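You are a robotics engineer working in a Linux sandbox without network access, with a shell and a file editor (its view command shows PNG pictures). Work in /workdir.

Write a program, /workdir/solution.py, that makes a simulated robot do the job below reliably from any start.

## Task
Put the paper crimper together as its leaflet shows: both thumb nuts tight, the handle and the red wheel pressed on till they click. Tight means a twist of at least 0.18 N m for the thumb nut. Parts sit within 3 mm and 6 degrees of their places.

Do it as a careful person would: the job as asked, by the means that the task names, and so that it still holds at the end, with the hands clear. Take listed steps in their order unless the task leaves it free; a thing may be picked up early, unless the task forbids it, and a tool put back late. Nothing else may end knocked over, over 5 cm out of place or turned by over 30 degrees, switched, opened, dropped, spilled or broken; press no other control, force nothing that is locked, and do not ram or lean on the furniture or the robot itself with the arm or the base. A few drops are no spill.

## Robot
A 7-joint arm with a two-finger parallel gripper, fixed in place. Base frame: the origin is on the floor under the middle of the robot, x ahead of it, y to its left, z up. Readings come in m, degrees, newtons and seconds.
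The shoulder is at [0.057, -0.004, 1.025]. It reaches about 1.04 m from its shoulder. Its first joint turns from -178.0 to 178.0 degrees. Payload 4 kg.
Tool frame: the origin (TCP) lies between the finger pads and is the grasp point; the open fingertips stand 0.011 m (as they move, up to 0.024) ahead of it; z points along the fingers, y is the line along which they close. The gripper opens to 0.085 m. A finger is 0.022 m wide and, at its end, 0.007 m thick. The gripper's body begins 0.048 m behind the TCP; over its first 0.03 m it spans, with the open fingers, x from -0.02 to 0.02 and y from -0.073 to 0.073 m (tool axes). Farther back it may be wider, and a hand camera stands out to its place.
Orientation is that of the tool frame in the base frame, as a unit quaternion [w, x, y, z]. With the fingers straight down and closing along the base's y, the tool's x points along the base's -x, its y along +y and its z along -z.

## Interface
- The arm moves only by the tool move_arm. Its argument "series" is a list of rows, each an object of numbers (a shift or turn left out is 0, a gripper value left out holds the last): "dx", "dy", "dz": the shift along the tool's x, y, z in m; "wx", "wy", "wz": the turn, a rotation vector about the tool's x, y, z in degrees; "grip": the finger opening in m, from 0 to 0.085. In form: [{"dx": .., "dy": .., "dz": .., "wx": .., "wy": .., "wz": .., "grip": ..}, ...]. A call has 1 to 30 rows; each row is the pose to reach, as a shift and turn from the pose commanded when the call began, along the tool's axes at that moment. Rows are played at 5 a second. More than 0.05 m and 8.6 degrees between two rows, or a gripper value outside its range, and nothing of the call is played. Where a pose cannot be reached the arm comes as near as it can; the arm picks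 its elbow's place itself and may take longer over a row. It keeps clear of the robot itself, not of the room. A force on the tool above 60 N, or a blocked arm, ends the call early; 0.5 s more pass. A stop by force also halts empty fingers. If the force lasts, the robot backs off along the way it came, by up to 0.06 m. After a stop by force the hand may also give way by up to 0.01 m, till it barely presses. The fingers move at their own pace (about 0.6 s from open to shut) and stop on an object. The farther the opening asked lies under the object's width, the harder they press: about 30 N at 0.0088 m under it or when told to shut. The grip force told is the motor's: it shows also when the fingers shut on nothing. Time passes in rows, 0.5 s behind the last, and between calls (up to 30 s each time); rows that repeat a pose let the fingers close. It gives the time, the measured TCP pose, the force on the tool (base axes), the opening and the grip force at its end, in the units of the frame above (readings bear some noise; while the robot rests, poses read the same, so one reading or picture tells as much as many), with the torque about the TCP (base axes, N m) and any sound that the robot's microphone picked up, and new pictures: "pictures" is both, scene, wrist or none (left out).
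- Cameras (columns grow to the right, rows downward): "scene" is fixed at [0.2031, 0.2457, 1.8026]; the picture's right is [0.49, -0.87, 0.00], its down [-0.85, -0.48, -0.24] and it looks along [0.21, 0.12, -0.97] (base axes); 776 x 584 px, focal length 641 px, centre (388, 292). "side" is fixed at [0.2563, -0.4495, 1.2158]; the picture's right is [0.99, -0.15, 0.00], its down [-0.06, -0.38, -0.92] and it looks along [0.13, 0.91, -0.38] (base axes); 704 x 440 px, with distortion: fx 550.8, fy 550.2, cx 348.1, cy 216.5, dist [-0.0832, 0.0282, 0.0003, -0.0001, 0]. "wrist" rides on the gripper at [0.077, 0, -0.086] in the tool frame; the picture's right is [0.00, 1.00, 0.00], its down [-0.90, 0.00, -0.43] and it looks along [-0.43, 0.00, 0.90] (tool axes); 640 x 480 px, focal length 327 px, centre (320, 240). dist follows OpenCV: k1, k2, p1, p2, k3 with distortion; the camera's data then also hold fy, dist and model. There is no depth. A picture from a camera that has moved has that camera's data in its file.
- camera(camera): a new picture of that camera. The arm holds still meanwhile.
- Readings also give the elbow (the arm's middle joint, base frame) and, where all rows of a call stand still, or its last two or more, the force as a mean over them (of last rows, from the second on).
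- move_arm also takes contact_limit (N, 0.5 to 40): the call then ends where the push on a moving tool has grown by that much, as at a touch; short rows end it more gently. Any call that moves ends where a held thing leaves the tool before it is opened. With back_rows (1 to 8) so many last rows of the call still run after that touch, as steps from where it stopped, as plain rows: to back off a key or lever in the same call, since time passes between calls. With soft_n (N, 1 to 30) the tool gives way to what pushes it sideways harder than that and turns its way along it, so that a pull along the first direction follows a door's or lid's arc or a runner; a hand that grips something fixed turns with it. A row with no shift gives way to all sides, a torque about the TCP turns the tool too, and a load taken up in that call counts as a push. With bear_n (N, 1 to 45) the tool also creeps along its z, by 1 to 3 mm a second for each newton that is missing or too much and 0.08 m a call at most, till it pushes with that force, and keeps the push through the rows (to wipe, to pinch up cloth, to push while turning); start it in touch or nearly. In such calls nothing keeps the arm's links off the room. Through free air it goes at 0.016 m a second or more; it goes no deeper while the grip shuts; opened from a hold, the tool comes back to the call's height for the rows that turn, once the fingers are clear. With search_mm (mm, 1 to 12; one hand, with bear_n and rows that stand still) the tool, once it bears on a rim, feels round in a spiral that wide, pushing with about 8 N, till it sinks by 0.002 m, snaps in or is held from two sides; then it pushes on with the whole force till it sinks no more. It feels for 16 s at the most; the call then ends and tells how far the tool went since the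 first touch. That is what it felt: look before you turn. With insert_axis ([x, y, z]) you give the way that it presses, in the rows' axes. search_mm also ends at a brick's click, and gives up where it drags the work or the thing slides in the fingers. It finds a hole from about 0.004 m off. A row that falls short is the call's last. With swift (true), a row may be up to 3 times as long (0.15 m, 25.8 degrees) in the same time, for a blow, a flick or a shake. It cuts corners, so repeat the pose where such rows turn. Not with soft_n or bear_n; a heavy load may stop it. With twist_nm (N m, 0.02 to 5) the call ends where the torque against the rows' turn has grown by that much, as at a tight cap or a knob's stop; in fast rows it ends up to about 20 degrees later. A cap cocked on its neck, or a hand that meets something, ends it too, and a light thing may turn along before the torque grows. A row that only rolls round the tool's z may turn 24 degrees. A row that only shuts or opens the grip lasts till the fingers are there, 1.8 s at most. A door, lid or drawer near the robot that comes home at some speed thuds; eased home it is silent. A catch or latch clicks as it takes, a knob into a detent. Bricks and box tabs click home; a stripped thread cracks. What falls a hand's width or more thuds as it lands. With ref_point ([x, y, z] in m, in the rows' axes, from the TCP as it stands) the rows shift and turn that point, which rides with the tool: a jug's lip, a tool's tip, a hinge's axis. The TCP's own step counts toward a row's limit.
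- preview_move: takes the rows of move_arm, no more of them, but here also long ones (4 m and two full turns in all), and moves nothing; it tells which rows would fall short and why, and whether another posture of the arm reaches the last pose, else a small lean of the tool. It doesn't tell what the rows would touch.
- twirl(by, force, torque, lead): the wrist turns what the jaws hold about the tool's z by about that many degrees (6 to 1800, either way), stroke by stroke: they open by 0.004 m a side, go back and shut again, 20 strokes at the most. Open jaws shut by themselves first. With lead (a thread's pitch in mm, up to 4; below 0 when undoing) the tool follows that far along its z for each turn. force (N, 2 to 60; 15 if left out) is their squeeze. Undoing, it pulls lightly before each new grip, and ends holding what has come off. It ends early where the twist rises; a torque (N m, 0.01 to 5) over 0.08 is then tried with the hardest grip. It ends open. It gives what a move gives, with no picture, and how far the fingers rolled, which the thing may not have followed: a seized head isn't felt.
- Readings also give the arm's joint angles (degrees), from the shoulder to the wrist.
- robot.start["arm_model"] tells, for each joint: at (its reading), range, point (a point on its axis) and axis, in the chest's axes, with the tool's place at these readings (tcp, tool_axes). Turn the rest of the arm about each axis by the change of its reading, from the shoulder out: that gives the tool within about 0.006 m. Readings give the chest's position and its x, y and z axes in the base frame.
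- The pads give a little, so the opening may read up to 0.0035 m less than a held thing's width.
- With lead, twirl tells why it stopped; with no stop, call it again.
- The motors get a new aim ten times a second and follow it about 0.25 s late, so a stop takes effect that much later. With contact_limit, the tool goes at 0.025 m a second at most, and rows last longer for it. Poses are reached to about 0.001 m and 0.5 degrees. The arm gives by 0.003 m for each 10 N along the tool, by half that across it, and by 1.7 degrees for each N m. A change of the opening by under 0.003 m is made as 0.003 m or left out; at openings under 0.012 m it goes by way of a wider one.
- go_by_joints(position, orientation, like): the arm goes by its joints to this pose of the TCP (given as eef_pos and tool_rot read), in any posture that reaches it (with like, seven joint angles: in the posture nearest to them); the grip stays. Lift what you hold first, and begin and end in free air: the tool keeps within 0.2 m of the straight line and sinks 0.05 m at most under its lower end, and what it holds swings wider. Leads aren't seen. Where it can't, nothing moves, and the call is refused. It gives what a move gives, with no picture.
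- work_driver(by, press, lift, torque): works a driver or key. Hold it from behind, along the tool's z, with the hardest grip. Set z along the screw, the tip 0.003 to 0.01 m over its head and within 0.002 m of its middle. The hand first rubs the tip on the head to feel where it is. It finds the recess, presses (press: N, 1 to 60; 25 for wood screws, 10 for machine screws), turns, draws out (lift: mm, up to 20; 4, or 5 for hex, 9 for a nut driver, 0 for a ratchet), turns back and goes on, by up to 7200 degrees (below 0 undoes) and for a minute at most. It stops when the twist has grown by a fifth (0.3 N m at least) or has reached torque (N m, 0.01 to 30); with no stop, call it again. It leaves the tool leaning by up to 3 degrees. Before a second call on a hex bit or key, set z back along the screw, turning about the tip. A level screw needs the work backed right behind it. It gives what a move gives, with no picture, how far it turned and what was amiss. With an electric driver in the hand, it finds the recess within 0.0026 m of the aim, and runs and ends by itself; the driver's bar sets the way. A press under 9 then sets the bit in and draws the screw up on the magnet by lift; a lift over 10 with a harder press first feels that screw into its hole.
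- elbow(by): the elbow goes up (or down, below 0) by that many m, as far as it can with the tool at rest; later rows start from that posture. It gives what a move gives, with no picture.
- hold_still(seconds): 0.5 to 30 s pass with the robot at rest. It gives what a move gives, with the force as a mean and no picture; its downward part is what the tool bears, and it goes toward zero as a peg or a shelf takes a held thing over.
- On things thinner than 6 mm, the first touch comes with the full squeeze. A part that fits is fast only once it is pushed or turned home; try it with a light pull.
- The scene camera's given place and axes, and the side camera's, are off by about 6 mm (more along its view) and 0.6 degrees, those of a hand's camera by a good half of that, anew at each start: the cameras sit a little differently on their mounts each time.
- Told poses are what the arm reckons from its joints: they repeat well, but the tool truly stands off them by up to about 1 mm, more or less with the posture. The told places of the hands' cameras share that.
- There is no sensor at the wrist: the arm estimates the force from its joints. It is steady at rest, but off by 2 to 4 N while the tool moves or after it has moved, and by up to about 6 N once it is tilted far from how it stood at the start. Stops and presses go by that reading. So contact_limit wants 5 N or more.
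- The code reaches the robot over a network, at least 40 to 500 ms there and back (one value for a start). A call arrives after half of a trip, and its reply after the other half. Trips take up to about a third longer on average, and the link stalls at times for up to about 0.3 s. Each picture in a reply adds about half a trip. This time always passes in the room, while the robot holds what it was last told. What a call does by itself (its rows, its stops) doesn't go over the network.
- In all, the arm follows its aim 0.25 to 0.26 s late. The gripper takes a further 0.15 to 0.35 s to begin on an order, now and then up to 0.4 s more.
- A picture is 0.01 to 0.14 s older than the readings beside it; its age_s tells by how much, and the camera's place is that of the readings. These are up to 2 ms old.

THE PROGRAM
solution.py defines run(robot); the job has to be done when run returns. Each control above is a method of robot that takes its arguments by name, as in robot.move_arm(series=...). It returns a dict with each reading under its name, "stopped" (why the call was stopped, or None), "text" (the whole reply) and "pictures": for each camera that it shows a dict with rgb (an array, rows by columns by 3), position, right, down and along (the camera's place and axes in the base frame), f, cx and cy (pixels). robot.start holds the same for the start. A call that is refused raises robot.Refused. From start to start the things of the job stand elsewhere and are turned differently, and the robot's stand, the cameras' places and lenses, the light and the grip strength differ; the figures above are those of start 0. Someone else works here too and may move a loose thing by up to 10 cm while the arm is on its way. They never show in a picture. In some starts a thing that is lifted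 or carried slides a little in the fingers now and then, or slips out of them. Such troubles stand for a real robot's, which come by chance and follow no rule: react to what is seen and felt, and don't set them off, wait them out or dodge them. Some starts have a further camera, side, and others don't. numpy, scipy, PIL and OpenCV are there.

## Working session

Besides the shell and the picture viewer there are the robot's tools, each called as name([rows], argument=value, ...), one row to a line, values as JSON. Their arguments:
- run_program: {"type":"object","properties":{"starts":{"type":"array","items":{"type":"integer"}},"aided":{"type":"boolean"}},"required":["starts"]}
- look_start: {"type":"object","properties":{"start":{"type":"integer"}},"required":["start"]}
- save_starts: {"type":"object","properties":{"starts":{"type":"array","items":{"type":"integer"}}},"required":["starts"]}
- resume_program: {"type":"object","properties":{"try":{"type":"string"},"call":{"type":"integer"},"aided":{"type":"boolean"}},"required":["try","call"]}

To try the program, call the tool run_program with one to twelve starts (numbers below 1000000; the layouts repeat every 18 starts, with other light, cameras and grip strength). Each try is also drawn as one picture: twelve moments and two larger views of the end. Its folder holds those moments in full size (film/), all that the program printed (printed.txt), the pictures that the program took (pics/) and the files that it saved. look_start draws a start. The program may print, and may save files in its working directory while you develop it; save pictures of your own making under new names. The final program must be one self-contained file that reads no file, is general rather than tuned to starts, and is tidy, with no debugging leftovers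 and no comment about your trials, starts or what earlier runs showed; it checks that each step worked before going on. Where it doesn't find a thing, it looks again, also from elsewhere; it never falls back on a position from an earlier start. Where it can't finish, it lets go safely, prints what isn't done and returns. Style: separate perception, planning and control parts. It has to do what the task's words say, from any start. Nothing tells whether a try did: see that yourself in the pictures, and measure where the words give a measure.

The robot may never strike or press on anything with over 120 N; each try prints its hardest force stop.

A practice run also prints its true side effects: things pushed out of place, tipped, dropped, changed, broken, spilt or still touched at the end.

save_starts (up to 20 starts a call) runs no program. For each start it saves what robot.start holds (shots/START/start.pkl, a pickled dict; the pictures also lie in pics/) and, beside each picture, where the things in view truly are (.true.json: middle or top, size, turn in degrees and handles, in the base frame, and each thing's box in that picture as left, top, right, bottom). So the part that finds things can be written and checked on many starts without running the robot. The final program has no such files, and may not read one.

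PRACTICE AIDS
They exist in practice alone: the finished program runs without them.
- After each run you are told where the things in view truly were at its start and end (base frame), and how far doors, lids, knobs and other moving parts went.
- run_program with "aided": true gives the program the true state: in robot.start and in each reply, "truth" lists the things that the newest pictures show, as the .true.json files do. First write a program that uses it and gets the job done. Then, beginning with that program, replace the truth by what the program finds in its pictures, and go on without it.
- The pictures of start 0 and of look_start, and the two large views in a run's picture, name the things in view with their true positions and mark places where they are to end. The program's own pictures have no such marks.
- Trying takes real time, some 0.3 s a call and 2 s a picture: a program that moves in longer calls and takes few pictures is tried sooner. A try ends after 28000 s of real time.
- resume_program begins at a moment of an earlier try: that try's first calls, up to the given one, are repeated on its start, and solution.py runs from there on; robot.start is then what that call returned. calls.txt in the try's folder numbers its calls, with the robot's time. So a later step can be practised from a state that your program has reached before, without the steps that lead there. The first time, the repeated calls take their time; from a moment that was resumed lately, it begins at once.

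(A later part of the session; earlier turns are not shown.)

```bash
cd /workdir; cat > src/g0.py <<'E'
import numpy as np
import cv2
from scipy.spatial.transform import Rotation

MM = 1e-3
X, Y, Z = np.eye(3)


def unit(v):
    v = np.asarray(v, float)
    return v / np.maximum(np.linalg.norm(v, axis=-1, keepdims=True), 1e-12)


def turn(axis, degrees):
    return Rotation.from_rotvec(unit(axis) * np.radians(degrees)).as_matrix()


def wrap(degrees, period=360.0):
    return (degrees + period / 2) % period - period / 2


class Pose:
    """A rigid placement: rotation matrix R and position p."""

    def __init__(self, p=(0, 0, 0), R=None):
        self.p = np.array(p, float)
        self.R = np.eye(3) if R is None else np.array(R, float)

    def __matmul__(self, other):
        if isinstance(other, Pose):
            return Pose(self.p + self.R @ other.p, self.R @ other.R)
        return np.asarray(other, float) @ self.R.T + self.p

    def inv(self):
        return Pose(-self.R.T @ self.p, self.R.T)

    def shifted(self, by):
        return Pose(self.p + by, self.R)

    def nudged(self, step):
        """Shifted by step[:3] and turned about its own origin by the rotation vector step[3:]."""
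        return Pose(self.p + step[:3], Rotation.from_rotvec(step[3:]).as_matrix() @ self.R)

    def offset_from(self, other):
        """The step that nudges other onto this pose."""
        return np.r_[self.p - other.p, Rotation.from_matrix(self.R @ other.R.T).as_rotvec()]

    @property
    def yaw(self):
        return np.degrees(np.arctan2(self.R[1, 0], self.R[0, 0]))


class Solid:
    """A box, or with an axis a cylinder, along a part's own axes. Measures are in mm."""

    def __init__(self, x, y, z, axis=None, bevel=0.0, drawn=True):
        span = np.sort(np.array([x, y, z], float), axis=1) * MM
        self.centre, self.half = span.mean(1), (span[:, 1] - span[:, 0]) / 2
        self.axis, self.bevel, self.drawn = axis, bevel * MM, drawn

    def contains(self, points, margin=0.0):
        q = np.abs(points - self.centre)
        if self.axis is None:
            return (q < self.half + margin).all(-1)
        i, j = (self.axis + 1) % 3, (self.axis + 2) % 3
        return ((q[..., self.axis] < self.half[self.axis] + margin)
                & (np.hypot(q[..., i], q[..., j]) < self.half[i] + margin))

    def blocks(self, eye, points, shrink):
        """Which of the sight lines from the eye to the points pass through the solid."""
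        o, d = eye - self.centre, points - eye
        d = np.where(np.abs(d) < 1e-12, 1e-12, d)
        half = np.maximum(self.half - shrink - 0.45 * self.bevel, 1e-5)
        a, b = (-half - o) / d, (half - o) / d
        enter, leave = np.minimum(a, b).max(1), np.maximum(a, b).min(1)
        if self.axis is not None:
            k = [(self.axis + 1) % 3, (self.axis + 2) % 3]
            aa, bb = (d[:, k] ** 2).sum(1), d[:, k] @ o[k]
            root = np.sqrt(np.maximum(bb ** 2 - aa * (o[k] @ o[k] - half[k[0]] ** 2), 0))
            enter, leave = np.maximum(enter, (-bb - root) / aa), np.minimum(leave, (-bb + root) / aa)
        return (enter < leave) & (enter < 1) & (leave > 0)

    def edges(self, spacing):
        """Rows of (core point, tangent, one face's normal, the other's, radius, side of a cylinder)."""
        rows, eye3, r = [], np.eye(3), self.bevel
        for k in range(3) if self.axis is None else [self.axis]:
            a, b = eye3[(k + 1) % 3], eye3[(k + 2) % 3]
            along = spread(self.half[k] - r, spacing)
            if self.axis is None:
                for na, nb in ((a, b), (a, -b), (-a, b), (-a, -b)):
                    core = self.centre + (na + nb) * (self.half - r)
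                    rows += [np.r_[core + t * eye3[k], eye3[k], na, nb, r, 0] for t in along]
                continue
            radius = self.half @ a
            rows += [np.r_[self.centre + t * eye3[k], eye3[k], a, b, radius, side]
                     for t in along for side in (-1, 1)]
            for out, tangent in ring(a, b, radius, spacing):
                for end in (eye3[k], -eye3[k]):
                    core = self.centre + end * (self.half[k] - r) + out * (radius - r)
                    rows.append(np.r_[core, tangent, end, out, r, 0])
        return np.array(rows)


def spread(half, spacing):
    n = max(1, int(2 * half / spacing + 0.123))
    return (np.arange(n) + 0.5) / n * 2 * half - half


def ring(a, b, radius, spacing):
    n = 4 * max(3, int(1.6 * radius / spacing + 0.123))
    return [(a * np.cos(t) + b * np.sin(t), b * np.cos(t) - a * np.sin(t))
            for t in (np.arange(n) + 0.5) * 2 * np.pi / n]


def rod(axis, span, diameter, at=(0, 0), **options):
    """A cylinder along an axis; at gives its place along the other two axes, in their order."""
    spans = [(c - diameter / 2, c + diameter / 2) for c in at]
    spans.insert(axis, span)
    return Solid(*spans, axis=axis, **options)


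def hole(centre, normal, diameter):
    """The rim of a hole in a face, as edge rows."""
    a, b = np.roll(normal, 1), np.roll(normal, 2)
    return [np.r_[np.array(centre) * MM + out * diameter / 2 * MM, tangent, normal, normal, 0, 0]
            for out, tangent in ring(a, b, diameter / 2, 1.5)]


def line(start, end, normal):
    """A line drawn on a face, as edge rows."""
    start, end = np.array(start) * MM, np.array(end) * MM
    tangent = unit(end - start)
    return [np.r_[(start + end) / 2 + t * tangent, tangent, normal, normal, 0, 0]
            for t in spread(np.linalg.norm(end - start) / 2, 2.5 * MM)]


class Shape:
    """A part's form: its solids and the edges that a camera can see on it."""

    def __init__(self, solids, marks=(), spacing=2.0):
        self.solids = solids
        rows = [np.array(marks).reshape(-1, 14)]
        for solid in solids:
            if not solid.drawn:
                continue
            e = solid.edges(spacing * MM)
            core, a, b, side = e[:, :3], e[:, 6:9], e[:, 9:12], e[:, 13] != 0
            corner = core + (a + b) * e[:, 12:13]
            buried = np.zeros(len(e), bool)
            for other in solids:
                if other is not solid:
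                    for probe in (a - b, b - a):
                        buried |= other.contains(corner + 0.37 * MM * probe) & ~side
            rows.append(e[~buried])
        self.rows = np.vstack(rows)

    def outline(self, eye):
        """Edge points as seen from the eye: places, outward directions, which face it, which are silhouette."""
        e = self.rows
        core, tangent, a, b, radius, side = e[:, :3], e[:, 3:6], e[:, 6:9], e[:, 9:12], e[:, 12:13], e[:, 13]
        sight = unit(eye - core)
        fa, fb = (a * sight).sum(1), (b * sight).sum(1)
        out = np.cross(tangent, sight)
        square_on = np.linalg.norm(out, axis=1) > 0.2
        out = unit(out)
        out *= np.where(side != 0, side, np.where((out * (a + b)).sum(1) < 0, -1, 1))[:, None]
        silhouette = (side != 0) | ((fa > 0) != (fb > 0))
        facing = square_on & (silhouette | (np.minimum(fa, fb) > 0.15))
        points = core + radius * np.where(silhouette[:, None], out, unit(a + b))
        return points, out, facing, silhouette

    def hides(self, eye, points, shrink=0.3 * MM):
        hidden = np.zeros(len(points), bool)
        for solid in self.solids:
            hidden |= solid.blocks(eye, points, shrink)
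        return hidden
E
cat > v/cal.py <<'E'
import sys,pickle,glob,json
exec(open('/workdir/src/g0.py').read())
np.set_printoptions(precision=2,suppress=True,linewidth=200)
from scipy.ndimage import map_coordinates
_a=np.radians(25.5)
MOUNT0=Pose([0.0772,0,-0.0861],np.array([[0,1,0],[-np.cos(_a),0,-np.sin(_a)],[-np.sin(_a),0,np.cos(_a)]]).T)
class V:
    def __init__(s,f,opening=0.0853):
        w=pickle.load(open(f,'rb'))['pictures']['wrist']; s.name=f; s.rgb=w['rgb']; s.img=cv2.GaussianBlur(w['rgb'].astype(np.float32),(0,0),0.6)
        R=Rotation.from_matrix(np.array([w['right'],w['down'],w['along']]).T).as_matrix()
        s.told=Pose(w['position'],R); s.tool=s.told@MOUNT0.inv(); s.f=w['f']; s.c=np.array([w['cx']-.5,w['cy']-.5]); s.opening=opening
    def proj(s,cam,P):
        q=cam.inv()@P; return q[:,:2]/np.maximum(q[:,2:],1e-3)*s.f+s.c
def tipz(w): return 11+np.sqrt(57.1**2-(w/2-5)**2)-43.06
def grip_block(w):
    w*=1e3;t=tipz(w);S=[]
    for s in (1,-1):
        S+=[Solid((-12,12),(s*(w/2-1),s*(w/2+9)),(t-39,t+1.5)),Solid((-15,15),(s*(w/2+3),s*(w/2+21)),(t-62,t-18)),Solid((-9,9),(s*(w/2),s*(w/2+14)),(t-20,t-5)),
            Solid((-21,21),(s*max(w/2-8,0),s*(w/2+25)),(-60,t-42))]
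    S.append(Solid((-22,22),(-75,75),(-90,-46)))
    return Shape([s for s in S if not setattr(s,'drawn',False)])
def search(img,uv,n,L):
    s=np.arange(-L-1,L+1.01,0.5); t=np.stack([-n[:,1],n[:,0]],1)
    prof=0
    for k in (-1.2,0,1.2):
        q=(uv+k*t)[:,None]+s[None,:,None]*n[:,None]
        prof=prof+cv2.remap(img,q[...,0].astype(np.float32),q[...,1].astype(np.float32),cv2.INTER_LINEAR)/3
    g=np.linalg.norm(prof[:,2:]-prof[:,:-2],axis=2); s=s[1:-1]
    pk=(g[:,1:-1]>=g[:,:-2])&(g[:,1:-1]>g[:,2:])
    sc=g[:,1:-1]*pk*np.exp(-0.5*(s[1:-1]/(0.8*L))**2)
    i=sc.argmax(1)+1; r=np.arange(len(i))
    a,b,c=g[r,i-1],g[r,i],g[r,i+1]
    d=s[i]+0.25*(a-c)/np.minimum(a-2*b+c,-1e-6)
    return d,b*(sc.max(1)>0)
def solve(par,free,bodies,views,Ls=(8,5,4,3,2,2),prior=None,verbose=True):
    """bodies(par)-> list of (shape,pose,in_tool)"""
    def cam(par,v): return v.tool@MOUNT0.nudged(np.array([par['mx'],par['my'],par['mz'],par['ma'],par['mb'],par['mc']])*1e-3)
    def pts(par,B,v,sel=None):
        c=cam(par,v); out=[]
        for k,(sh,pose,intool) in enumerate(B):
            if intool: pose=v.tool@pose
            if sel is not None and not len(sel[k]): out.append(None); continue
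            P,o,f,sil=sh.outline(pose.inv()@c.p)
            out.append((pose@P,o@pose.R.T,f,sil) if sel is None else v.proj(c,pose@P[sel[k]]))
        return out
    for L in Ls:
        B=bodies(par); M=[]
        for v in views:
            c=cam(par,v); sel=[];tg=[];ns=[];ws=[]
            for k,(P,o,f,sil) in enumerate(pts(par,B,v)):
                uv=v.proj(c,P); ok=f&((c.inv()@P)[:,2]>0.05)&(uv>8).all(1)&(uv<[632,472]).all(1)
                occ=[(sh,v.tool@p if it else p) for sh,p,it in B]+([] if B[k][2] else [(grip_block(v.opening),v.tool)])
                for sh,p in occ:
                    i=np.flatnonzero(ok)
                    ok[i]&=~sh.hides(p.inv()@c.p,p.inv()@P[i])
                i=np.flatnonzero(ok); sel.append(i)
                if not len(i): continue
                T=B[k][0].rows[i,3:6]@((v.tool@B[k][1]) if B[k][2] else B[k][1]).R.T
                t=unit(v.proj(c,P[i]+1e-4*T)-uv[i]); n=np.stack([-t[:,1],t[:,0]],1)
                d,g=search(v.img,uv[i],n,L)
                tg.append(uv[i]+d[:,None]*n);ns.append(n);ws.append(np.clip((g-3)/12,0,1))
            M.append((sel,np.vstack(tg),np.vstack(ns),np.concatenate(ws)) if tg else None)
            v.M=M[-1]; v.uv=np.vstack([u for u in pts(par,B,v,sel) if u is not None]) if tg else None
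        def res(par):
            B=bodies(par); r=[]
            for v,m in zip(views,M):
                if m: r.append(((np.vstack([u for u in pts(par,B,v,m[0]) if u is not None])-m[1])*m[2]).sum(1))
            return np.concatenate(r)
        w0=np.concatenate([m[3] for m in M if m]); r0=res(par)
        if not free: break
        J=np.stack([(res({**par,k:par[k]+1e-3})-r0)/1e-3 for k in free],1)
        dx=np.zeros(len(free))
        for it in range(8):
            r=r0+J@dx; w=w0/(1+(r/max(0.4,L/6))**2)**2
            H=(J*w[:,None]).T@J+np.eye(len(free))*0.3
            dx=-np.linalg.solve(H,(J*w[:,None]).T@r0)
        for k,d in zip(free,dx): par[k]+=d
        if verbose: print(L,len(r),'inl',(abs(r)<0.7).mean().round(2),'med',np.median(abs(r)).round(2))
    if free: print({k:round(float(par[k]),2) for k in free})
    return par
def draw(views,out,sc=3,crop=None):
    ims=[]
    for v in views:
        im=cv2.resize(v.rgb[:,:,::-1],None,fx=sc,fy=sc,interpolation=cv2.INTER_CUBIC)
        if v.uv is None: continue
        for u,t in zip(v.uv,v.M[1]):
            cv2.circle(im,tuple(np.round(((u+.5)*sc-.5)*8).astype(int)),8,(0,255,0) if np.linalg.norm(u-t)<0.7 else (255,0,255),-1,cv2.LINE_AA,3)
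        c=(np.percentile(v.uv,2,0)+np.percentile(v.uv,98,0))/2*sc; W,H=crop or (960,720)
        x=int(np.clip(c[0]-W/2,0,im.shape[1]-W));y=int(np.clip(c[1]-H/2,0,im.shape[0]-H))
        ims.append(im[y:y+H,x:x+W][::-1,::-1])
    c=max(1,min(len(ims),1960//ims[0].shape[1]))
    while len(ims)%c: ims.append(np.zeros_like(ims[0]))
    cv2.imwrite(out,np.vstack([np.hstack(ims[i:i+c]) for i in range(0,len(ims),c)]))
E
cat > v/cal1.py <<'E'
exec(open('/workdir/v/cal.py').read())
views=[V(f'runs/004_start5/v{i:02d}.pkl') for i in (0,1,2,4,5,6,7,8,9,10,11,12,13,14,22)]
par=dict(mx=0,my=0,mz=0,ma=0,mb=0,mc=0,x=487,y=112,z=741,yaw=-90,bx=95,by=75,bz=8,bv=1,ux0=66,ux1=82,uy0=8.5,uy1=27,uz=104,uv=1,seat=28,px=49,py=49,pd=12,pz=48,pind=5,pinz=60,sx=74,sy=18,sd=6,sz=128,dd=6,dz=110,rx=30,ry0=-74,ry1=-62)
def frame(p):
    S=[Solid((-p['bx'],p['bx']),(-p['by'],p['by']),(0,p['bz']),bevel=p['bv'])]
    for a in (1,-1):
        S.append(Solid((a*p['ux0'],a*p['ux1']),(-p['uy0'],p['uy0']),(p['bz'],p['seat']),bevel=p['uv']))
        for b in (1,-1):
            S+=[Solid((a*p['ux0'],a*p['ux1']),(b*p['uy0'],b*p['uy1']),(p['bz'],p['uz']),bevel=p['uv']),
                rod(2,(p['bz'],p['pz']),p['pd'],(a*p['px'],b*p['py'])),rod(2,(p['pz'],p['pinz']),p['pind'],(a*p['px'],b*p['py']),bevel=1.5),
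                rod(2,(p['uz'],p['sz'] if a==b else p['dz']),p['sd'] if a==b else p['dd'],(a*p['sx'],b*p['sy']),bevel=1.5)]
    c=[(-p['rx'],p['ry0'],p['bz']),(p['rx'],p['ry0'],p['bz']),(p['rx'],p['ry1'],p['bz']),(-p['rx'],p['ry1'],p['bz'])]
    m=sum((line(c[i],c[(i+1)%4],Z) for i in range(4)),[])
    return Shape(S,m,spacing=3)
B=lambda p:[(frame(p),Pose(np.array([p['x'],p['y'],p['z']])*MM,turn(Z,p['yaw'])),False)]
base=['mx','my','mz','ma','mb','mc','x','y','z','yaw']
solve(par,base,B,views,Ls=(12,8,6,4))
solve(par,[k for k in par if k not in('bx','bv','uv')],B,views,Ls=(5,4,3,2,2))
json.dump(par,open('v/par1.json','w'))
draw([views[i] for i in (2,3,4,7)],'v/a.png',sc=2.5)
E
time python3 v/cal1.py
```

```text
12 11554 inl 0.25 med 1.73
8 11374 inl 0.29 med 1.47
6 11363 inl 0.3 med 1.4
4 11357 inl 0.34 med 1.18
{'mx': -2.93, 'my': -1.77, 'mz': 0.45, 'ma': 3.25, 'mb': 0.55, 'mc': -1.02, 'x': 488.95, 'y': 110.14, 'z': 743.47, 'yaw': -89.94}
5 11357 inl 0.62 med 0.5
4 11278 inl 0.72 med 0.37
3 11271 inl 0.74 med 0.36
2 11261 inl 0.77 med 0.34
2 11263 inl 0.77 med 0.34
{'mx': -3.79, 'my': -2.3, 'mz': 2.55, 'ma': 1.26, 'mb': -0.72, 'mc': -0.82, 'x': 489.29, 'y': 110.99, 'z': 751.05, 'yaw': -89.92, 'by': 74.32, 'bz': 0.69, 'ux0': 68.14, 'ux1': 79.62, 'uy0': 8.59, 'uy1': 26.56, 'uz': 95.89, 'seat': 23.28, 'px': 50.03, 'py': 47.07, 'pd': 11.81, 'pz': 43.04, 'pind': 5.73, 'pinz': 54.51, 'sx': 74.08, 'sy': 17.85, 'sd': 4.74, 'sz': 117.85, 'dd': 5.58, 'dz': 103.2, 'rx': 30.12, 'ry0': -73.46, 'ry1': -62.15}
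real	0m8.335s
user	0m8.717s
sys	0m0.188s
```

View /workdir/v/a.png

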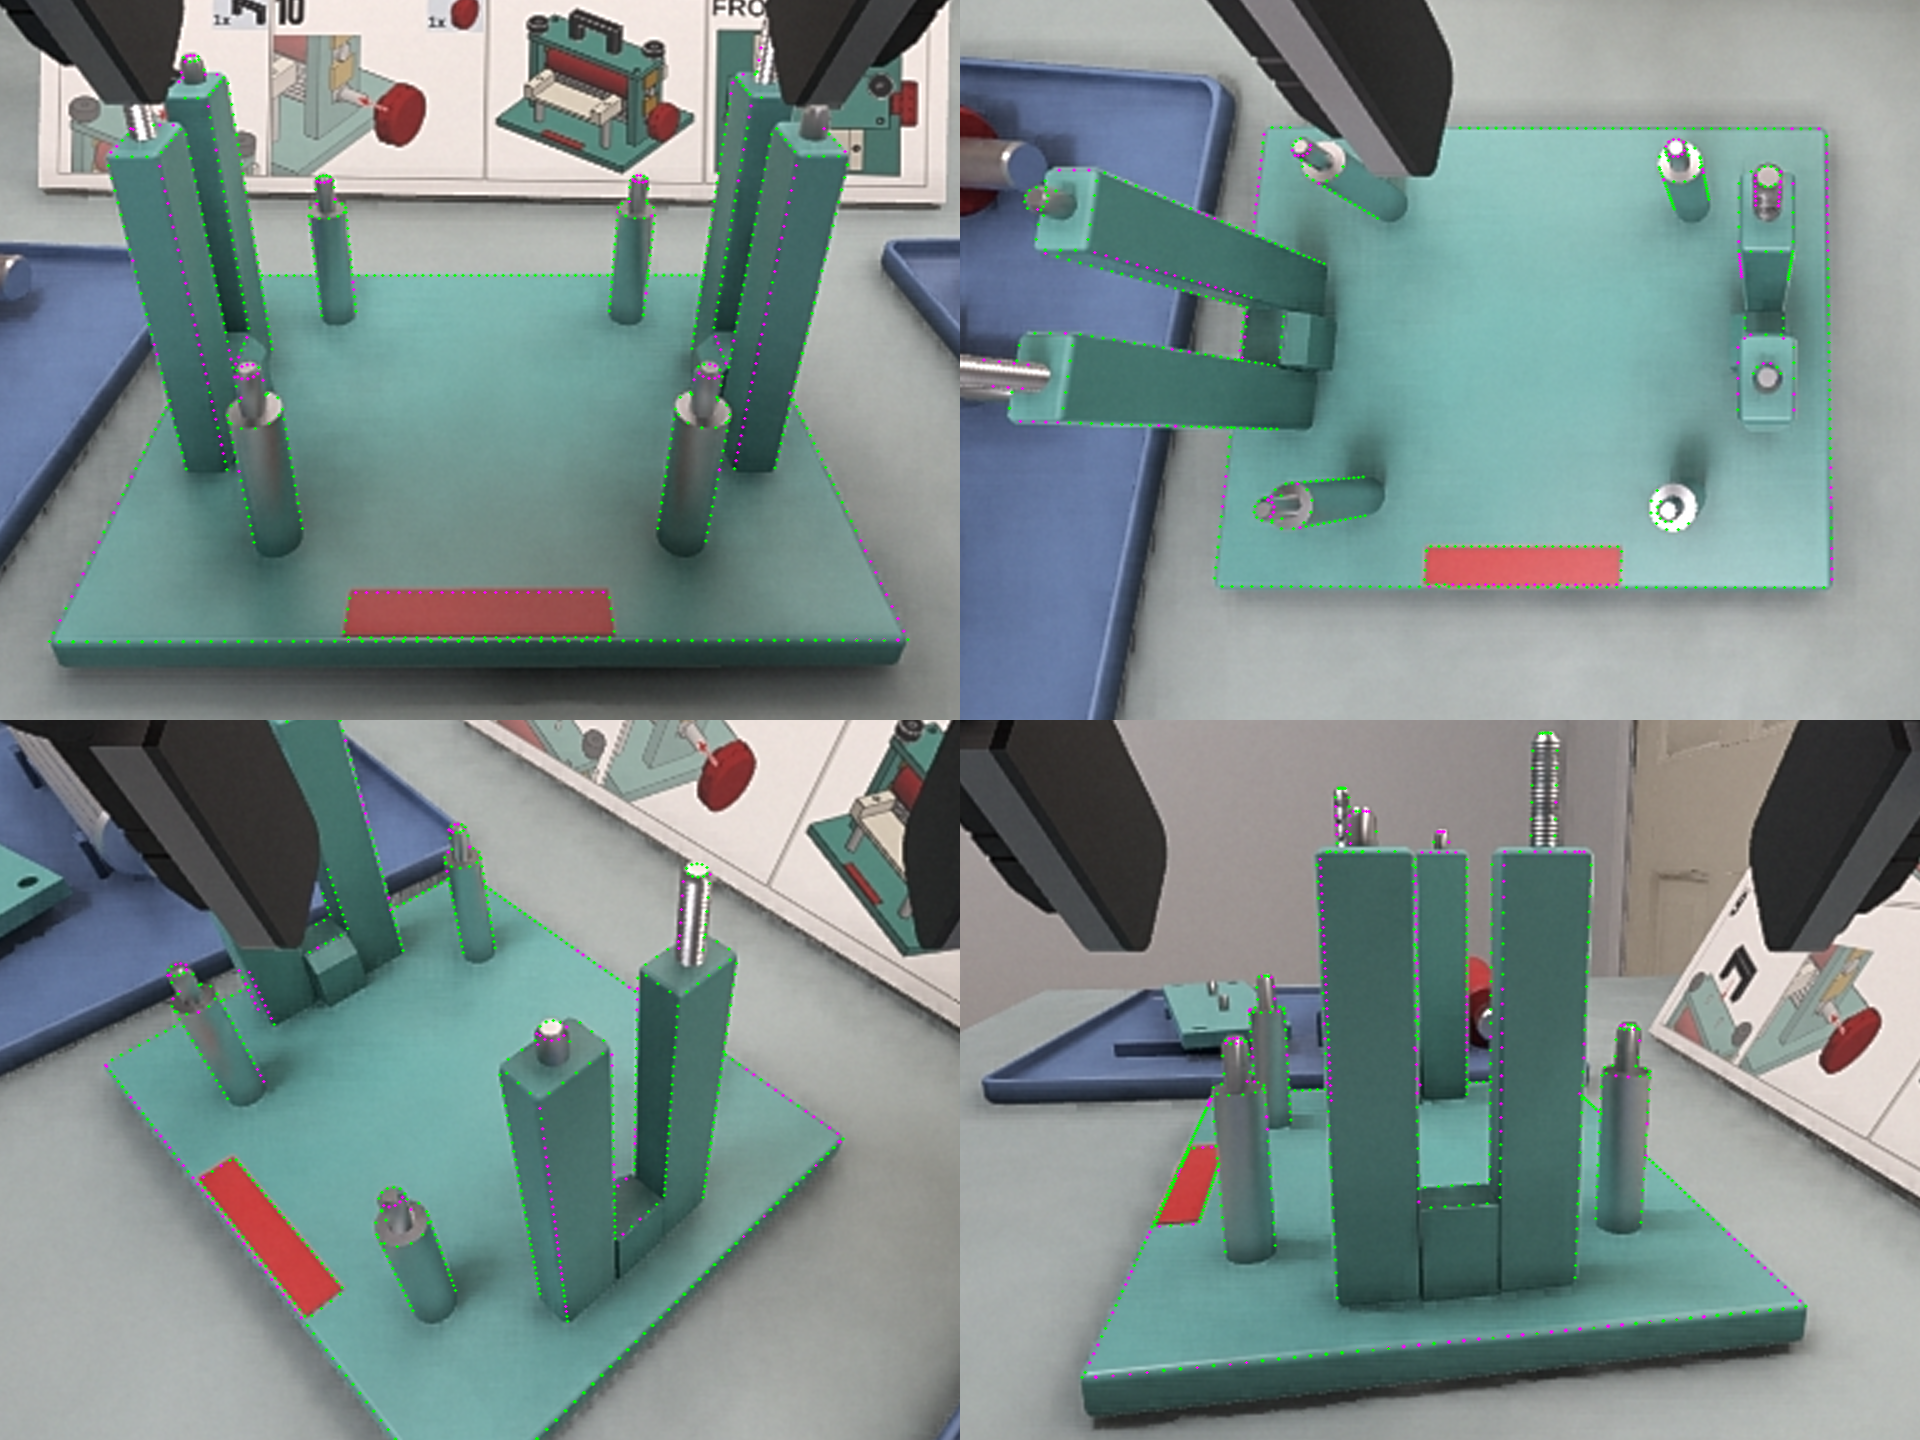

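```bash
cd /workdir; python3 - <<'E'
s=open('v/cal1.py').read()
s=s.replace("base=['mx'","""par.update(mx=-3.8,my=-2.3,mz=2.5,ma=1.3,mb=-.7,mc=-.8,x=489.3,y=111,z=741.5,bz=10,ux0=68,ux1=80,uz=106,seat=33,px=50,py=47,pz=53,pind=6,pinz=65,sz=128,dz=113,sd=5.5,ry0=-74,ry1=-62)
base=['mx'""").replace("Ls=(12,8,6,4)","Ls=(4,3)").replace("Ls=(5,4,3,2,2)","Ls=(3,3,2,2)").replace("('bx','bv','uv')","('bx',)")
open('v/cal1.py','w').write(s)
E
python3 v/cal1.py; cat > v/crop.py <<'E'
import sys,cv2,numpy as np,pickle
# crop.py out size(px of source) scale  file:u:v ...   (u,v in the rotated picture)
out,S,sc=sys.argv[1],int(sys.argv[2]),float(sys.argv[3]); ims=[]
for a in sys.argv[4:]:
    f,u,v=a.split(':'); u=int(u)%640; v=int(v)%480
    im=pickle.load(open(f,'rb'))['pictures']['wrist']['rgb'][::-1,::-1,::-1] if f.endswith('pkl') else cv2.imread(f)[::-1,::-1]
    x=int(np.clip(u-S//2,0,640-S));y=int(np.clip(v-S//2,0,480-S))
    ims.append(cv2.resize(im[y:y+S,x:x+S],None,fx=sc,fy=sc,interpolation=cv2.INTER_CUBIC))
c=max(1,min(len(ims),1960//ims[0].shape[1]))
while len(ims)%c: ims.append(np.zeros_like(ims[0]))
cv2.imwrite(out,np.vstack([np.hstack(ims[i:i+c]) for i in range(0,len(ims),c)]))
E
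cd runs/004_start5; python3 ../../v/crop.py ../../v/a.png 120 4 v07.pkl:955:1120 v08.pkl:1595:1110 v06.pkl:317:1200 v19.pkl:550:1230 v25.pkl:1565:350 v31.pkl:1430:1240 v31.pkl:1590:1210 v31.pkl:1665:1135 v29.pkl:400:1170 v19.pkl:310:1230 v18.pkl:1650:720 v29.pkl:350:1220
```

```text
4 11327 inl 0.58 med 0.56
3 11297 inl 0.62 med 0.52
{'mx': -4.3, 'my': -2.33, 'mz': 1.98, 'ma': 1.02, 'mb': 1.82, 'mc': -0.62, 'x': 489.35, 'y': 110.95, 'z': 741.37, 'yaw': -89.9}
3 11294 inl 0.71 med 0.36
3 11224 inl 0.72 med 0.37
2 11242 inl 0.76 med 0.35
2 11148 inl 0.75 med 0.35
{'mx': -3.96, 'my': -2.29, 'mz': 2.64, 'ma': 1.32, 'mb': -0.23, 'mc': -0.91, 'x': 489.31, 'y': 111.0, 'z': 742.16, 'yaw': -89.91, 'by': 74.32, 'bz': 9.68, 'bv': 1.43, 'ux0': 67.99, 'ux1': 79.71, 'uy0': 8.5, 'uy1': 26.62, 'uz': 104.84, 'uv': 1.44, 'seat': 32.28, 'px': 50.01, 'py': 47.04, 'pd': 11.81, 'pz': 51.9, 'pind': 5.72, 'pinz': 63.42, 'sx': 74.02, 'sy': 17.84, 'sd': 4.71, 'sz': 126.69, 'dd': 5.58, 'dz': 112.01, 'rx': 30.08, 'ry0': -73.42, 'ry1': -62.12}
```

View /workdir/v/a.png

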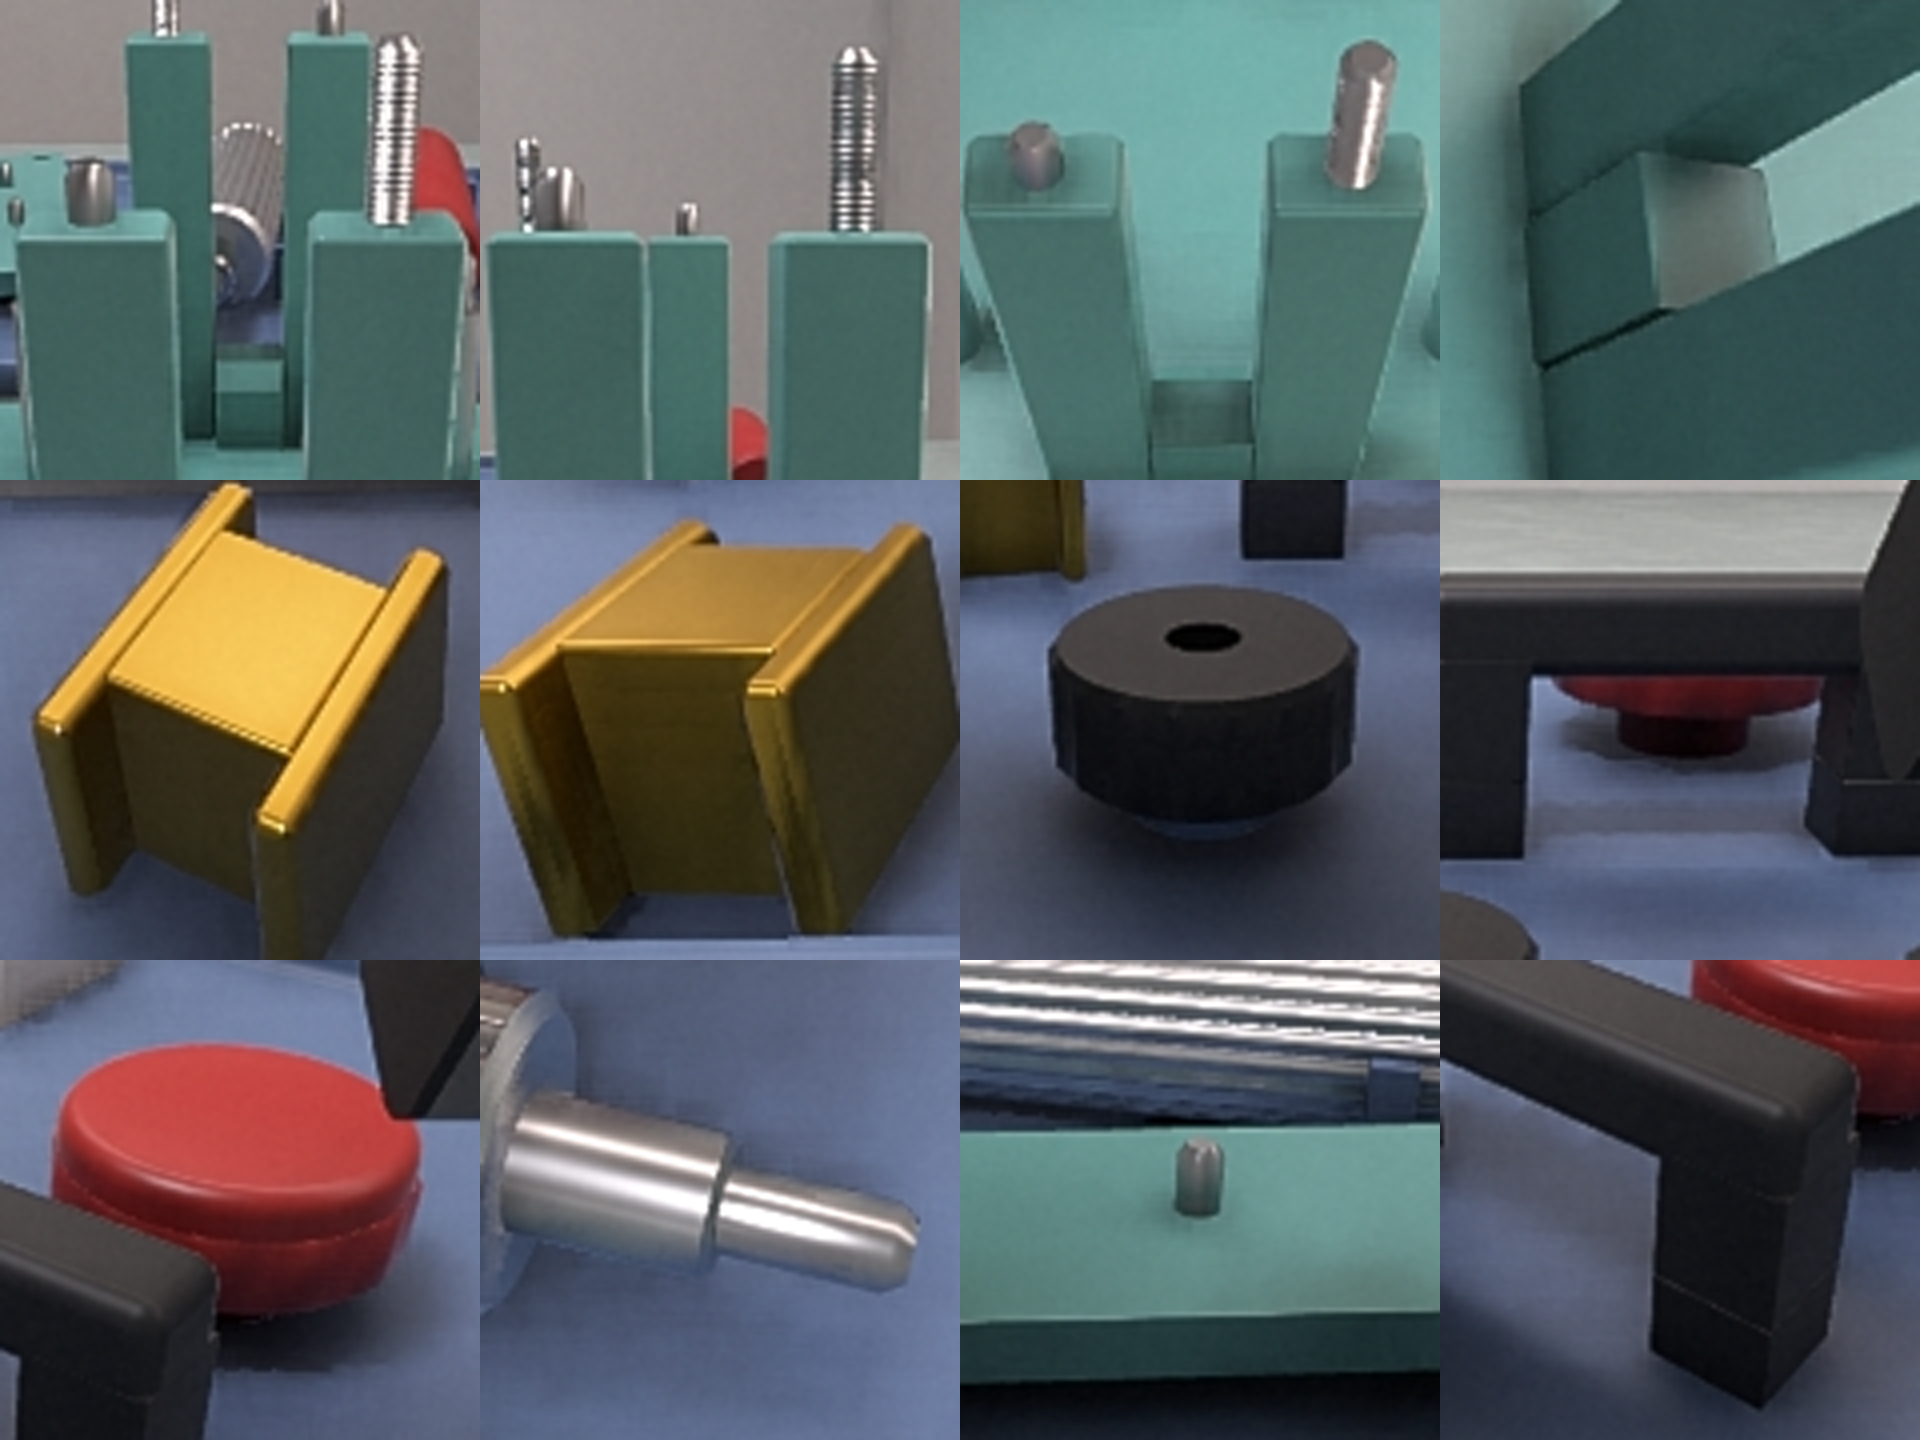

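```bash
cd /workdir; cat > v/cal2.py <<'E'
exec(open('/workdir/v/cal.py').read())
P0=json.load(open('v/par1.json')); MT={k:P0[k] for k in ['mx','my','mz','ma','mb','mc']}
VV=lambda ids:[V(f'runs/004_start5/v{i:02d}.pkl') for i in ids]
def po(p,s=''): return Pose(np.array([p['x'+s],p['y'+s],p['z']])*MM,turn(Z,p['yaw'+s]))
allv=[]
def go(name,shape,par,ids,n=1,fixed=(),show=(0,)):
    views=VV(ids); par={**MT,**par}; print('==',name)
    B=lambda p:[(shape(p),po(p,s),False) for s in ['','1','2','3'][:n]]
    pose=[k+s for s in ['','1','2','3'][:n] for k in('x','y','yaw') if k+s not in fixed]+['z']
    solve(par,pose,B,views,Ls=(6,4),verbose=False)
    solve(par,[k for k in par if k not in MT and k not in fixed],B,views,Ls=(5,4,3,2,2),verbose=False)
    allv.extend(views[i] for i in show)
def table(p):
    return Shape([Solid((-p['xi'],p['xi']),(-p['w'],p['w']),(0,p['t']))]+[Solid((s*p['xi'],s*p['xo']),(-p['w'],p['w']),(0,p['h'])) for s in(1,-1)],sum((hole((s*p['hx'],p['hy'],p['h']),Z,p['hd']) for s in (1,-1)),[]))
go('table',table,dict(x=470,y=-134,yaw=-88,x1=548,y1=-132,yaw1=-88,z=745,xi=43,xo=57,w=23,t=5,h=18,hx=50,hy=0,hd=7),(22,23,24,25,26,27),2,show=(2,4))
def block(p):
    return Shape([Solid((-p['xi'],p['xi']),(-p['c'],p['c']),(0,p['h']),bevel=.5)]+[Solid((s*p['xi'],s*p['xo']),(-p['w'],p['w']),(0,p['h']),bevel=p['bv']) for s in(1,-1)],spacing=1.5)
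go('block',block,dict(x=412,y=-128,yaw=-115,x1=414,y1=-187,yaw1=-77,x2=327,y2=-172,yaw2=89,z=745,xi=7,xo=10,w=13,c=8,h=20,bv=1),(23,24,25,26,27,30,31),3,show=(2,))
def nut(p): return Shape([rod(2,(p['z0'],p['h']),p['d'],bevel=.3),rod(2,(0,p['z0']),p['d0'])],hole((0,0,p['h']),Z,p['hd']),spacing=1.5)
go('nut',nut,dict(x=350,y=-216,yaw=0,x1=340,y1=-271,yaw1=0,z=745,z0=5,h=16,d=26,d0=14,hd=6.5),(23,28,29,30,31),2,fixed=('yaw','yaw1'),show=(4,))
def handle(p): return Shape([Solid((-p['xo'],p['xo']),(-p['w'],p['w']),(p['zb'],p['h']),bevel=p['bv'])]+[Solid((s*p['xi'],s*p['xo']),(-p['w'],p['w']),(0,p['zb'])) for s in(1,-1)])
go('handle',handle,dict(x=421,y=-254,yaw=-88,z=745,xo=35,xi=21,w=7,zb=24,h=36,bv=2),(23,27,28,29,30,31),show=(3,))
def wheel(p): return Shape([rod(2,(p['z0'],p['h']),p['d'],bevel=p['bv']),rod(2,(0,p['z0']),p['d0'])])
go('wheel',wheel,dict(x=475,y=-265,yaw=0,z=745,z0=9,h=26,d=47,d0=20,bv=2.5),(22,23,24,25,27,29),fixed=('yaw','d0'),show=(5,))
def bridge(p): return Shape([Solid((-p['l'],p['l']),(-p['w'],p['w']),(0,p['t']))]+[rod(2,(p['t'],p['h']),p['pd'],(s*p['px'],0),bevel=1.5) for s in(1,-1)],sum((hole((s*p['hx'],t*p['hy'],p['t']),Z,p['hd']) for s in (1,-1) for t in (1,-1)),[]))
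go('bridge',bridge,dict(x=399,y=377,yaw=-77,z=753,l=83,w=27,t=8,h=17,pd=6,px=28,hx=74,hy=18,hd=7),(15,16,17,18,19,21),show=(2,3))
def rub(p): return Shape([rod(0,(-p['l'],p['l']),p['d'],bevel=p['bv'])]+[rod(0,(s*p['l'],s*p['L']),p['jd'],bevel=.5) for s in(1,-1)])
go('rubber',rub,dict(x=553,y=359,yaw=-92,z=762.5,l=60,d=35,bv=2,L=85,jd=16),(15,16,19,21,6),show=(2,))
def flu(p): return Shape([rod(0,(-p['l'],p['l']),p['d'],bevel=p['bv']),rod(0,(-p['l'],-p['L0']),p['jd'],bevel=.5),rod(0,(p['l'],p['L1']),p['jd'],bevel=.5),rod(0,(p['L1'],p['L2']),p['sd'],bevel=1.5)])
go('fluted',flu,dict(x=482,y=364,yaw=-93,z=762.5,l=60,d=35,bv=2,L0=85,L1=85,L2=105,jd=16,sd=10),(15,16,17,18,19,21),show=(1,4))
draw(allv,'v/a.png',sc=2,crop=(640,400))
E
python3 v/cal2.py
```

```text
== table
{'x': 469.2, 'y': -134.61, 'yaw': -88.28, 'x1': 547.18, 'y1': -132.32, 'yaw1': -88.3, 'z': 743.88}Traceback (most recent call last):
  File "/workdir/v/cal2.py", line 15, in <module>
    go('table',table,dict(x=470,y=-134,yaw=-88,x1=548,y1=-132,yaw1=-88,z=745,xi=43,xo=57,w=23,t=5,h=18,hx=50,hy=0,hd=7),(22,23,24,25,26,27),2,show=(2,4))
    ~~^^^^^^^^^^^^^^^^^^^^^^^^^^^^^^^^^^^^^^^^^^^^^^^^^^^^^^^^^^^^^^^^^^^^^^^^^^^^^^^^^^^^^^^^^^^^^^^^^^^^^^^^^^^^^^^^^^^^^^^^^^^^^^^^^^^^^^^^^^^^^^^^^^^
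  File "/workdir/v/cal2.py", line 11, in go
    solve(par,[k for k in par if k not in MT and k not in fixed],B,views,Ls=(5,4,3,2,2),verbose=False)
    ~~~~~^^^^^^^^^^^^^^^^^^^^^^^^^^^^^^^^^^^^^^^^^^^^^^^^^^^^^^^^^^^^^^^^^^^^^^^^^^^^^^^^^^^^^^^^^^^^^
  File "<string>", line 71, in solve
  File "<string>", line 67, in res
  File "<string>", line 44, in pts
IndexError: index 450 is out of bounds for axis 0 with size 450
```

View /workdir/v/a.png

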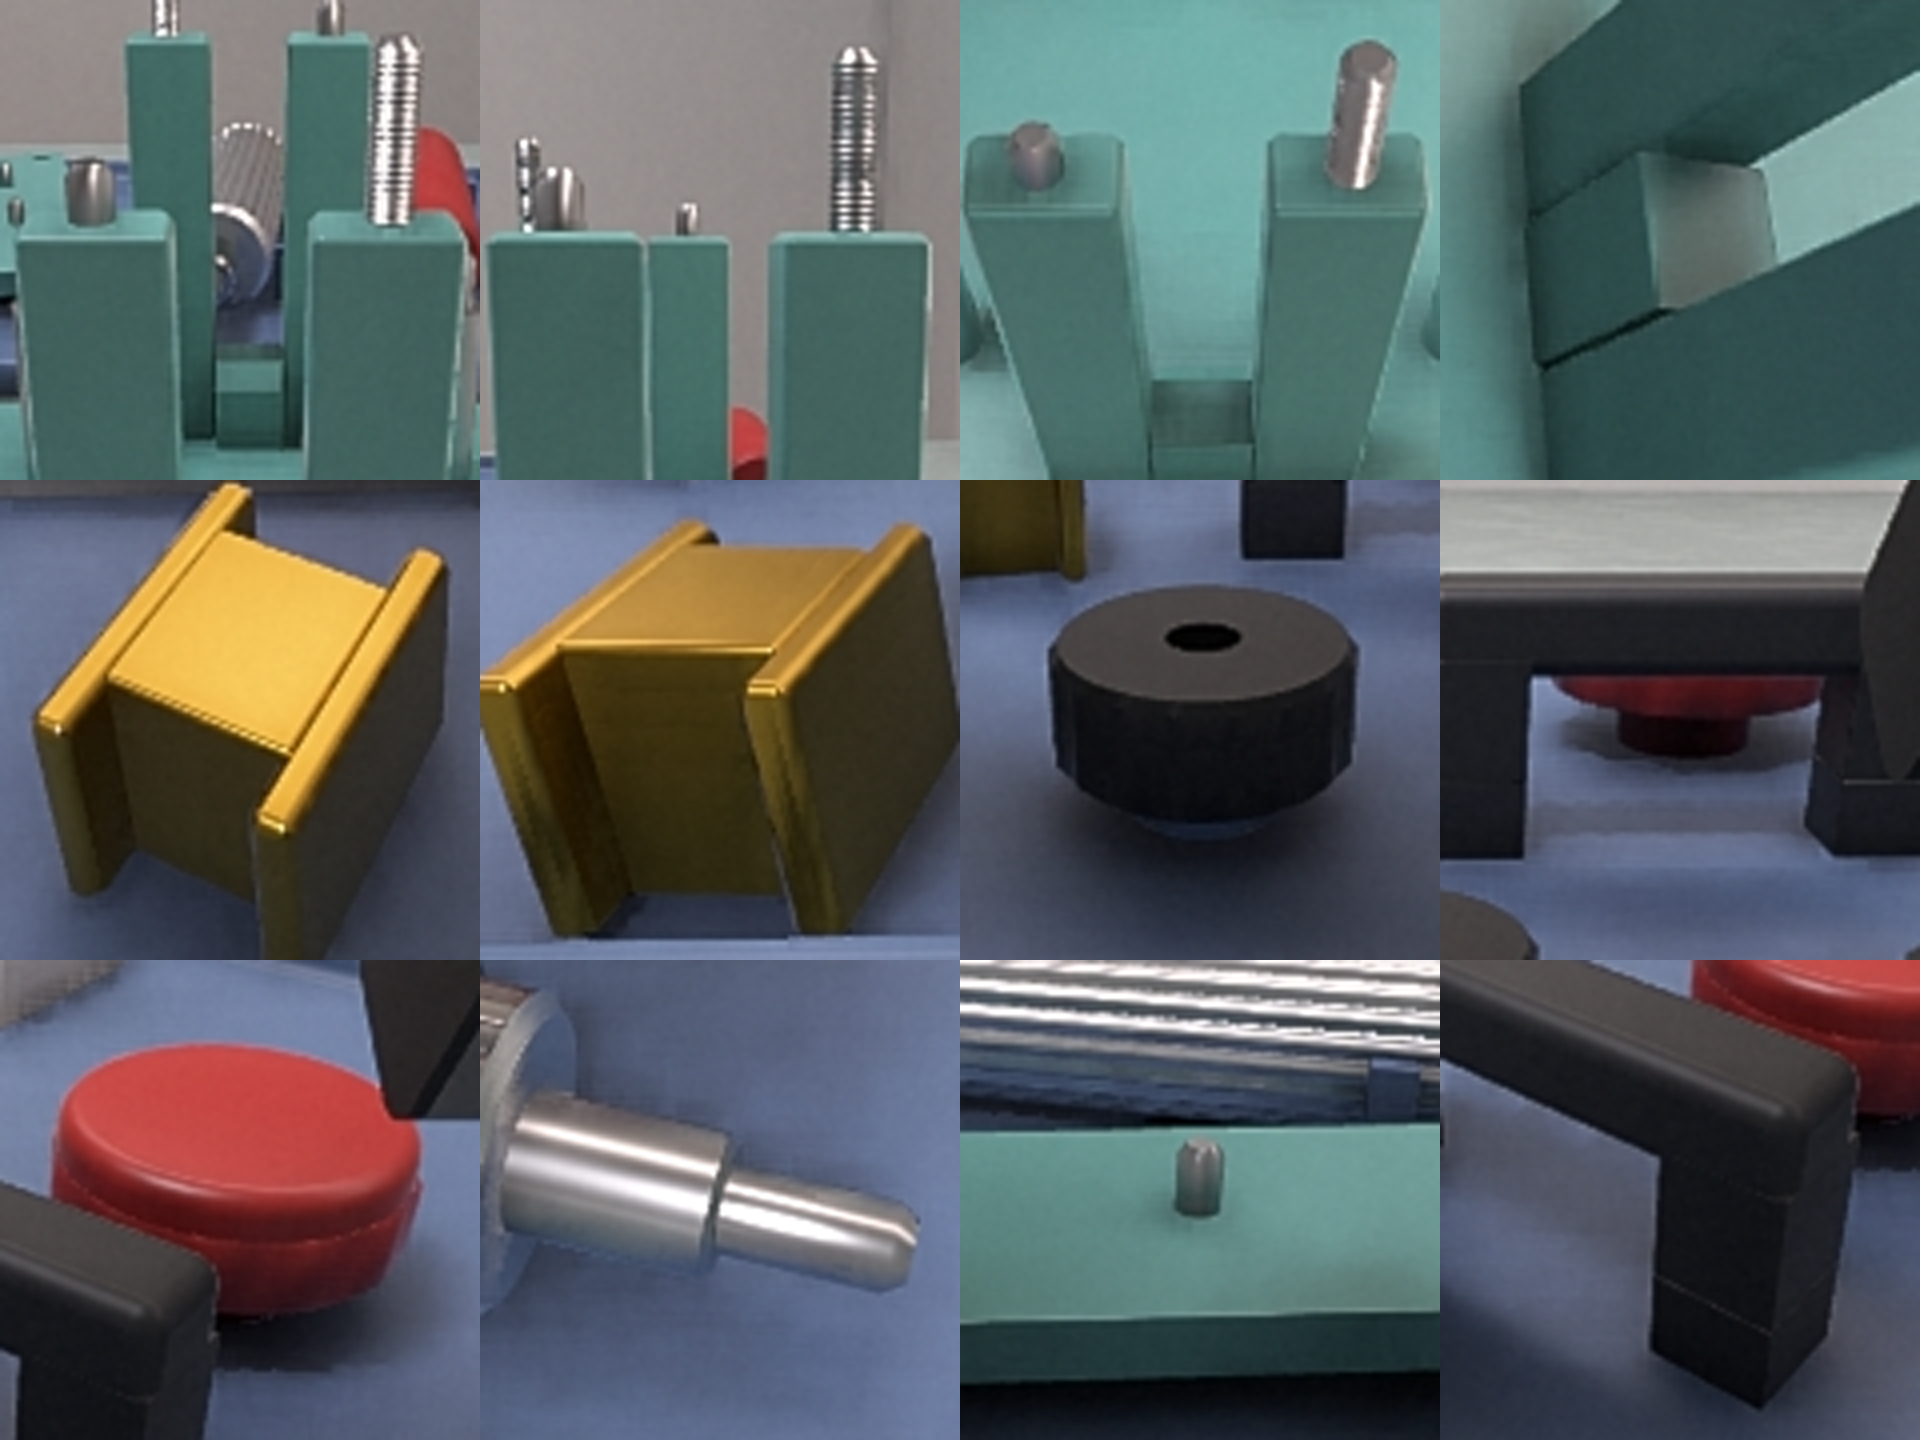

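```bash
cd /workdir; sed -i 's/par\[k\]+1e-3})-r0)\/1e-3/par[k]+1e-6})-r0)\/1e-6/' v/cal.py; sed -i 's/views=VV(ids); par={\*\*MT,\*\*par}/views=VV(ids); par={**MT,**{k:v+0.0013*(i+1) for i,(k,v) in enumerate(par.items())}}/' v/cal2.py; python3 v/cal2.py
```

```text
== table
{'x': 469.2, 'y': -134.61, 'yaw': -88.28, 'x1': 547.19, 'y1': -132.32, 'yaw1': -88.3, 'z': 743.86}
{'x': 469.19, 'y': -134.62, 'yaw': -88.29, 'x1': 547.16, 'y1': -132.34, 'yaw1': -88.32, 'z': 744.27, 'xi': 43.06, 'xo': 57.04, 'w': 22.97, 't': 4.56, 'h': 17.62, 'hx': 50.04, 'hy': -0.02, 'hd': 6.82}
== block
{'x': 412.02, 'y': -128.19, 'yaw': -115.2, 'x1': 413.74, 'y1': -187.27, 'yaw1': -76.46, 'x2': 326.21, 'y2': -172.84, 'yaw2': 88.73, 'z': 744.02}
{'x': 412.01, 'y': -128.29, 'yaw': -115.07, 'x1': 413.61, 'y1': -187.39, 'yaw1': -76.82, 'x2': 326.24, 'y2': -172.98, 'yaw2': 88.7, 'z': 743.93, 'xi': 6.78, 'xo': 9.79, 'w': 12.84, 'c': 7.83, 'h': 20.22, 'bv': 1.02}
== nut
{'x': 349.54, 'y': -216.24, 'x1': 339.92, 'y1': -271.61, 'z': 744.06}
{'x': 349.32, 'y': -216.22, 'x1': 340.03, 'y1': -271.5, 'z': 745.85, 'z0': 3.01, 'h': 14.12, 'd': 25.26, 'd0': 15.43, 'hd': 6.39}
== handle
{'x': 420.74, 'y': -254.26, 'yaw': -88.34, 'z': 743.6}
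{'x': 420.67, 'y': -254.24, 'yaw': -88.31, 'z': 744.02, 'xo': 34.86, 'xi': 21.14, 'w': 6.96, 'zb': 24.23, 'h': 35.64, 'bv': 2.42}
== wheel
{'x': 475.21, 'y': -266.0, 'z': 743.48}
{'x': 474.94, 'y': -265.64, 'z': 743.41, 'z0': 8.76, 'h': 26.3, 'd': 46.15, 'bv': 3.17}
== bridge
{'x': 398.0, 'y': 376.36, 'yaw': -76.56, 'z': 752.18}
{'x': 398.0, 'y': 376.32, 'yaw': -76.55, 'z': 752.51, 'l': 82.8, 'w': 26.94, 't': 7.74, 'h': 16.01, 'pd': 5.99, 'px': 28.0, 'hx': 73.94, 'hy': 18.02, 'hd': 7.27}
== rubber
{'x': 552.37, 'y': 360.31, 'yaw': -92.91, 'z': 763.18}
{'x': 551.74, 'y': 359.29, 'yaw': -94.25, 'z': 762.26, 'l': 62.64, 'd': 35.89, 'bv': 3.65, 'L': 84.45, 'jd': 16.02}
== fluted
{'x': 481.71, 'y': 363.92, 'yaw': -94.1, 'z': 762.18}
{'x': 482.15, 'y': 364.66, 'yaw': -94.34, 'z': 762.04, 'l': 60.51, 'd': 35.83, 'bv': 0.29, 'L0': 83.81, 'L1': 84.68, 'L2': 105.58, 'jd': 15.7, 'sd': 9.16}
```

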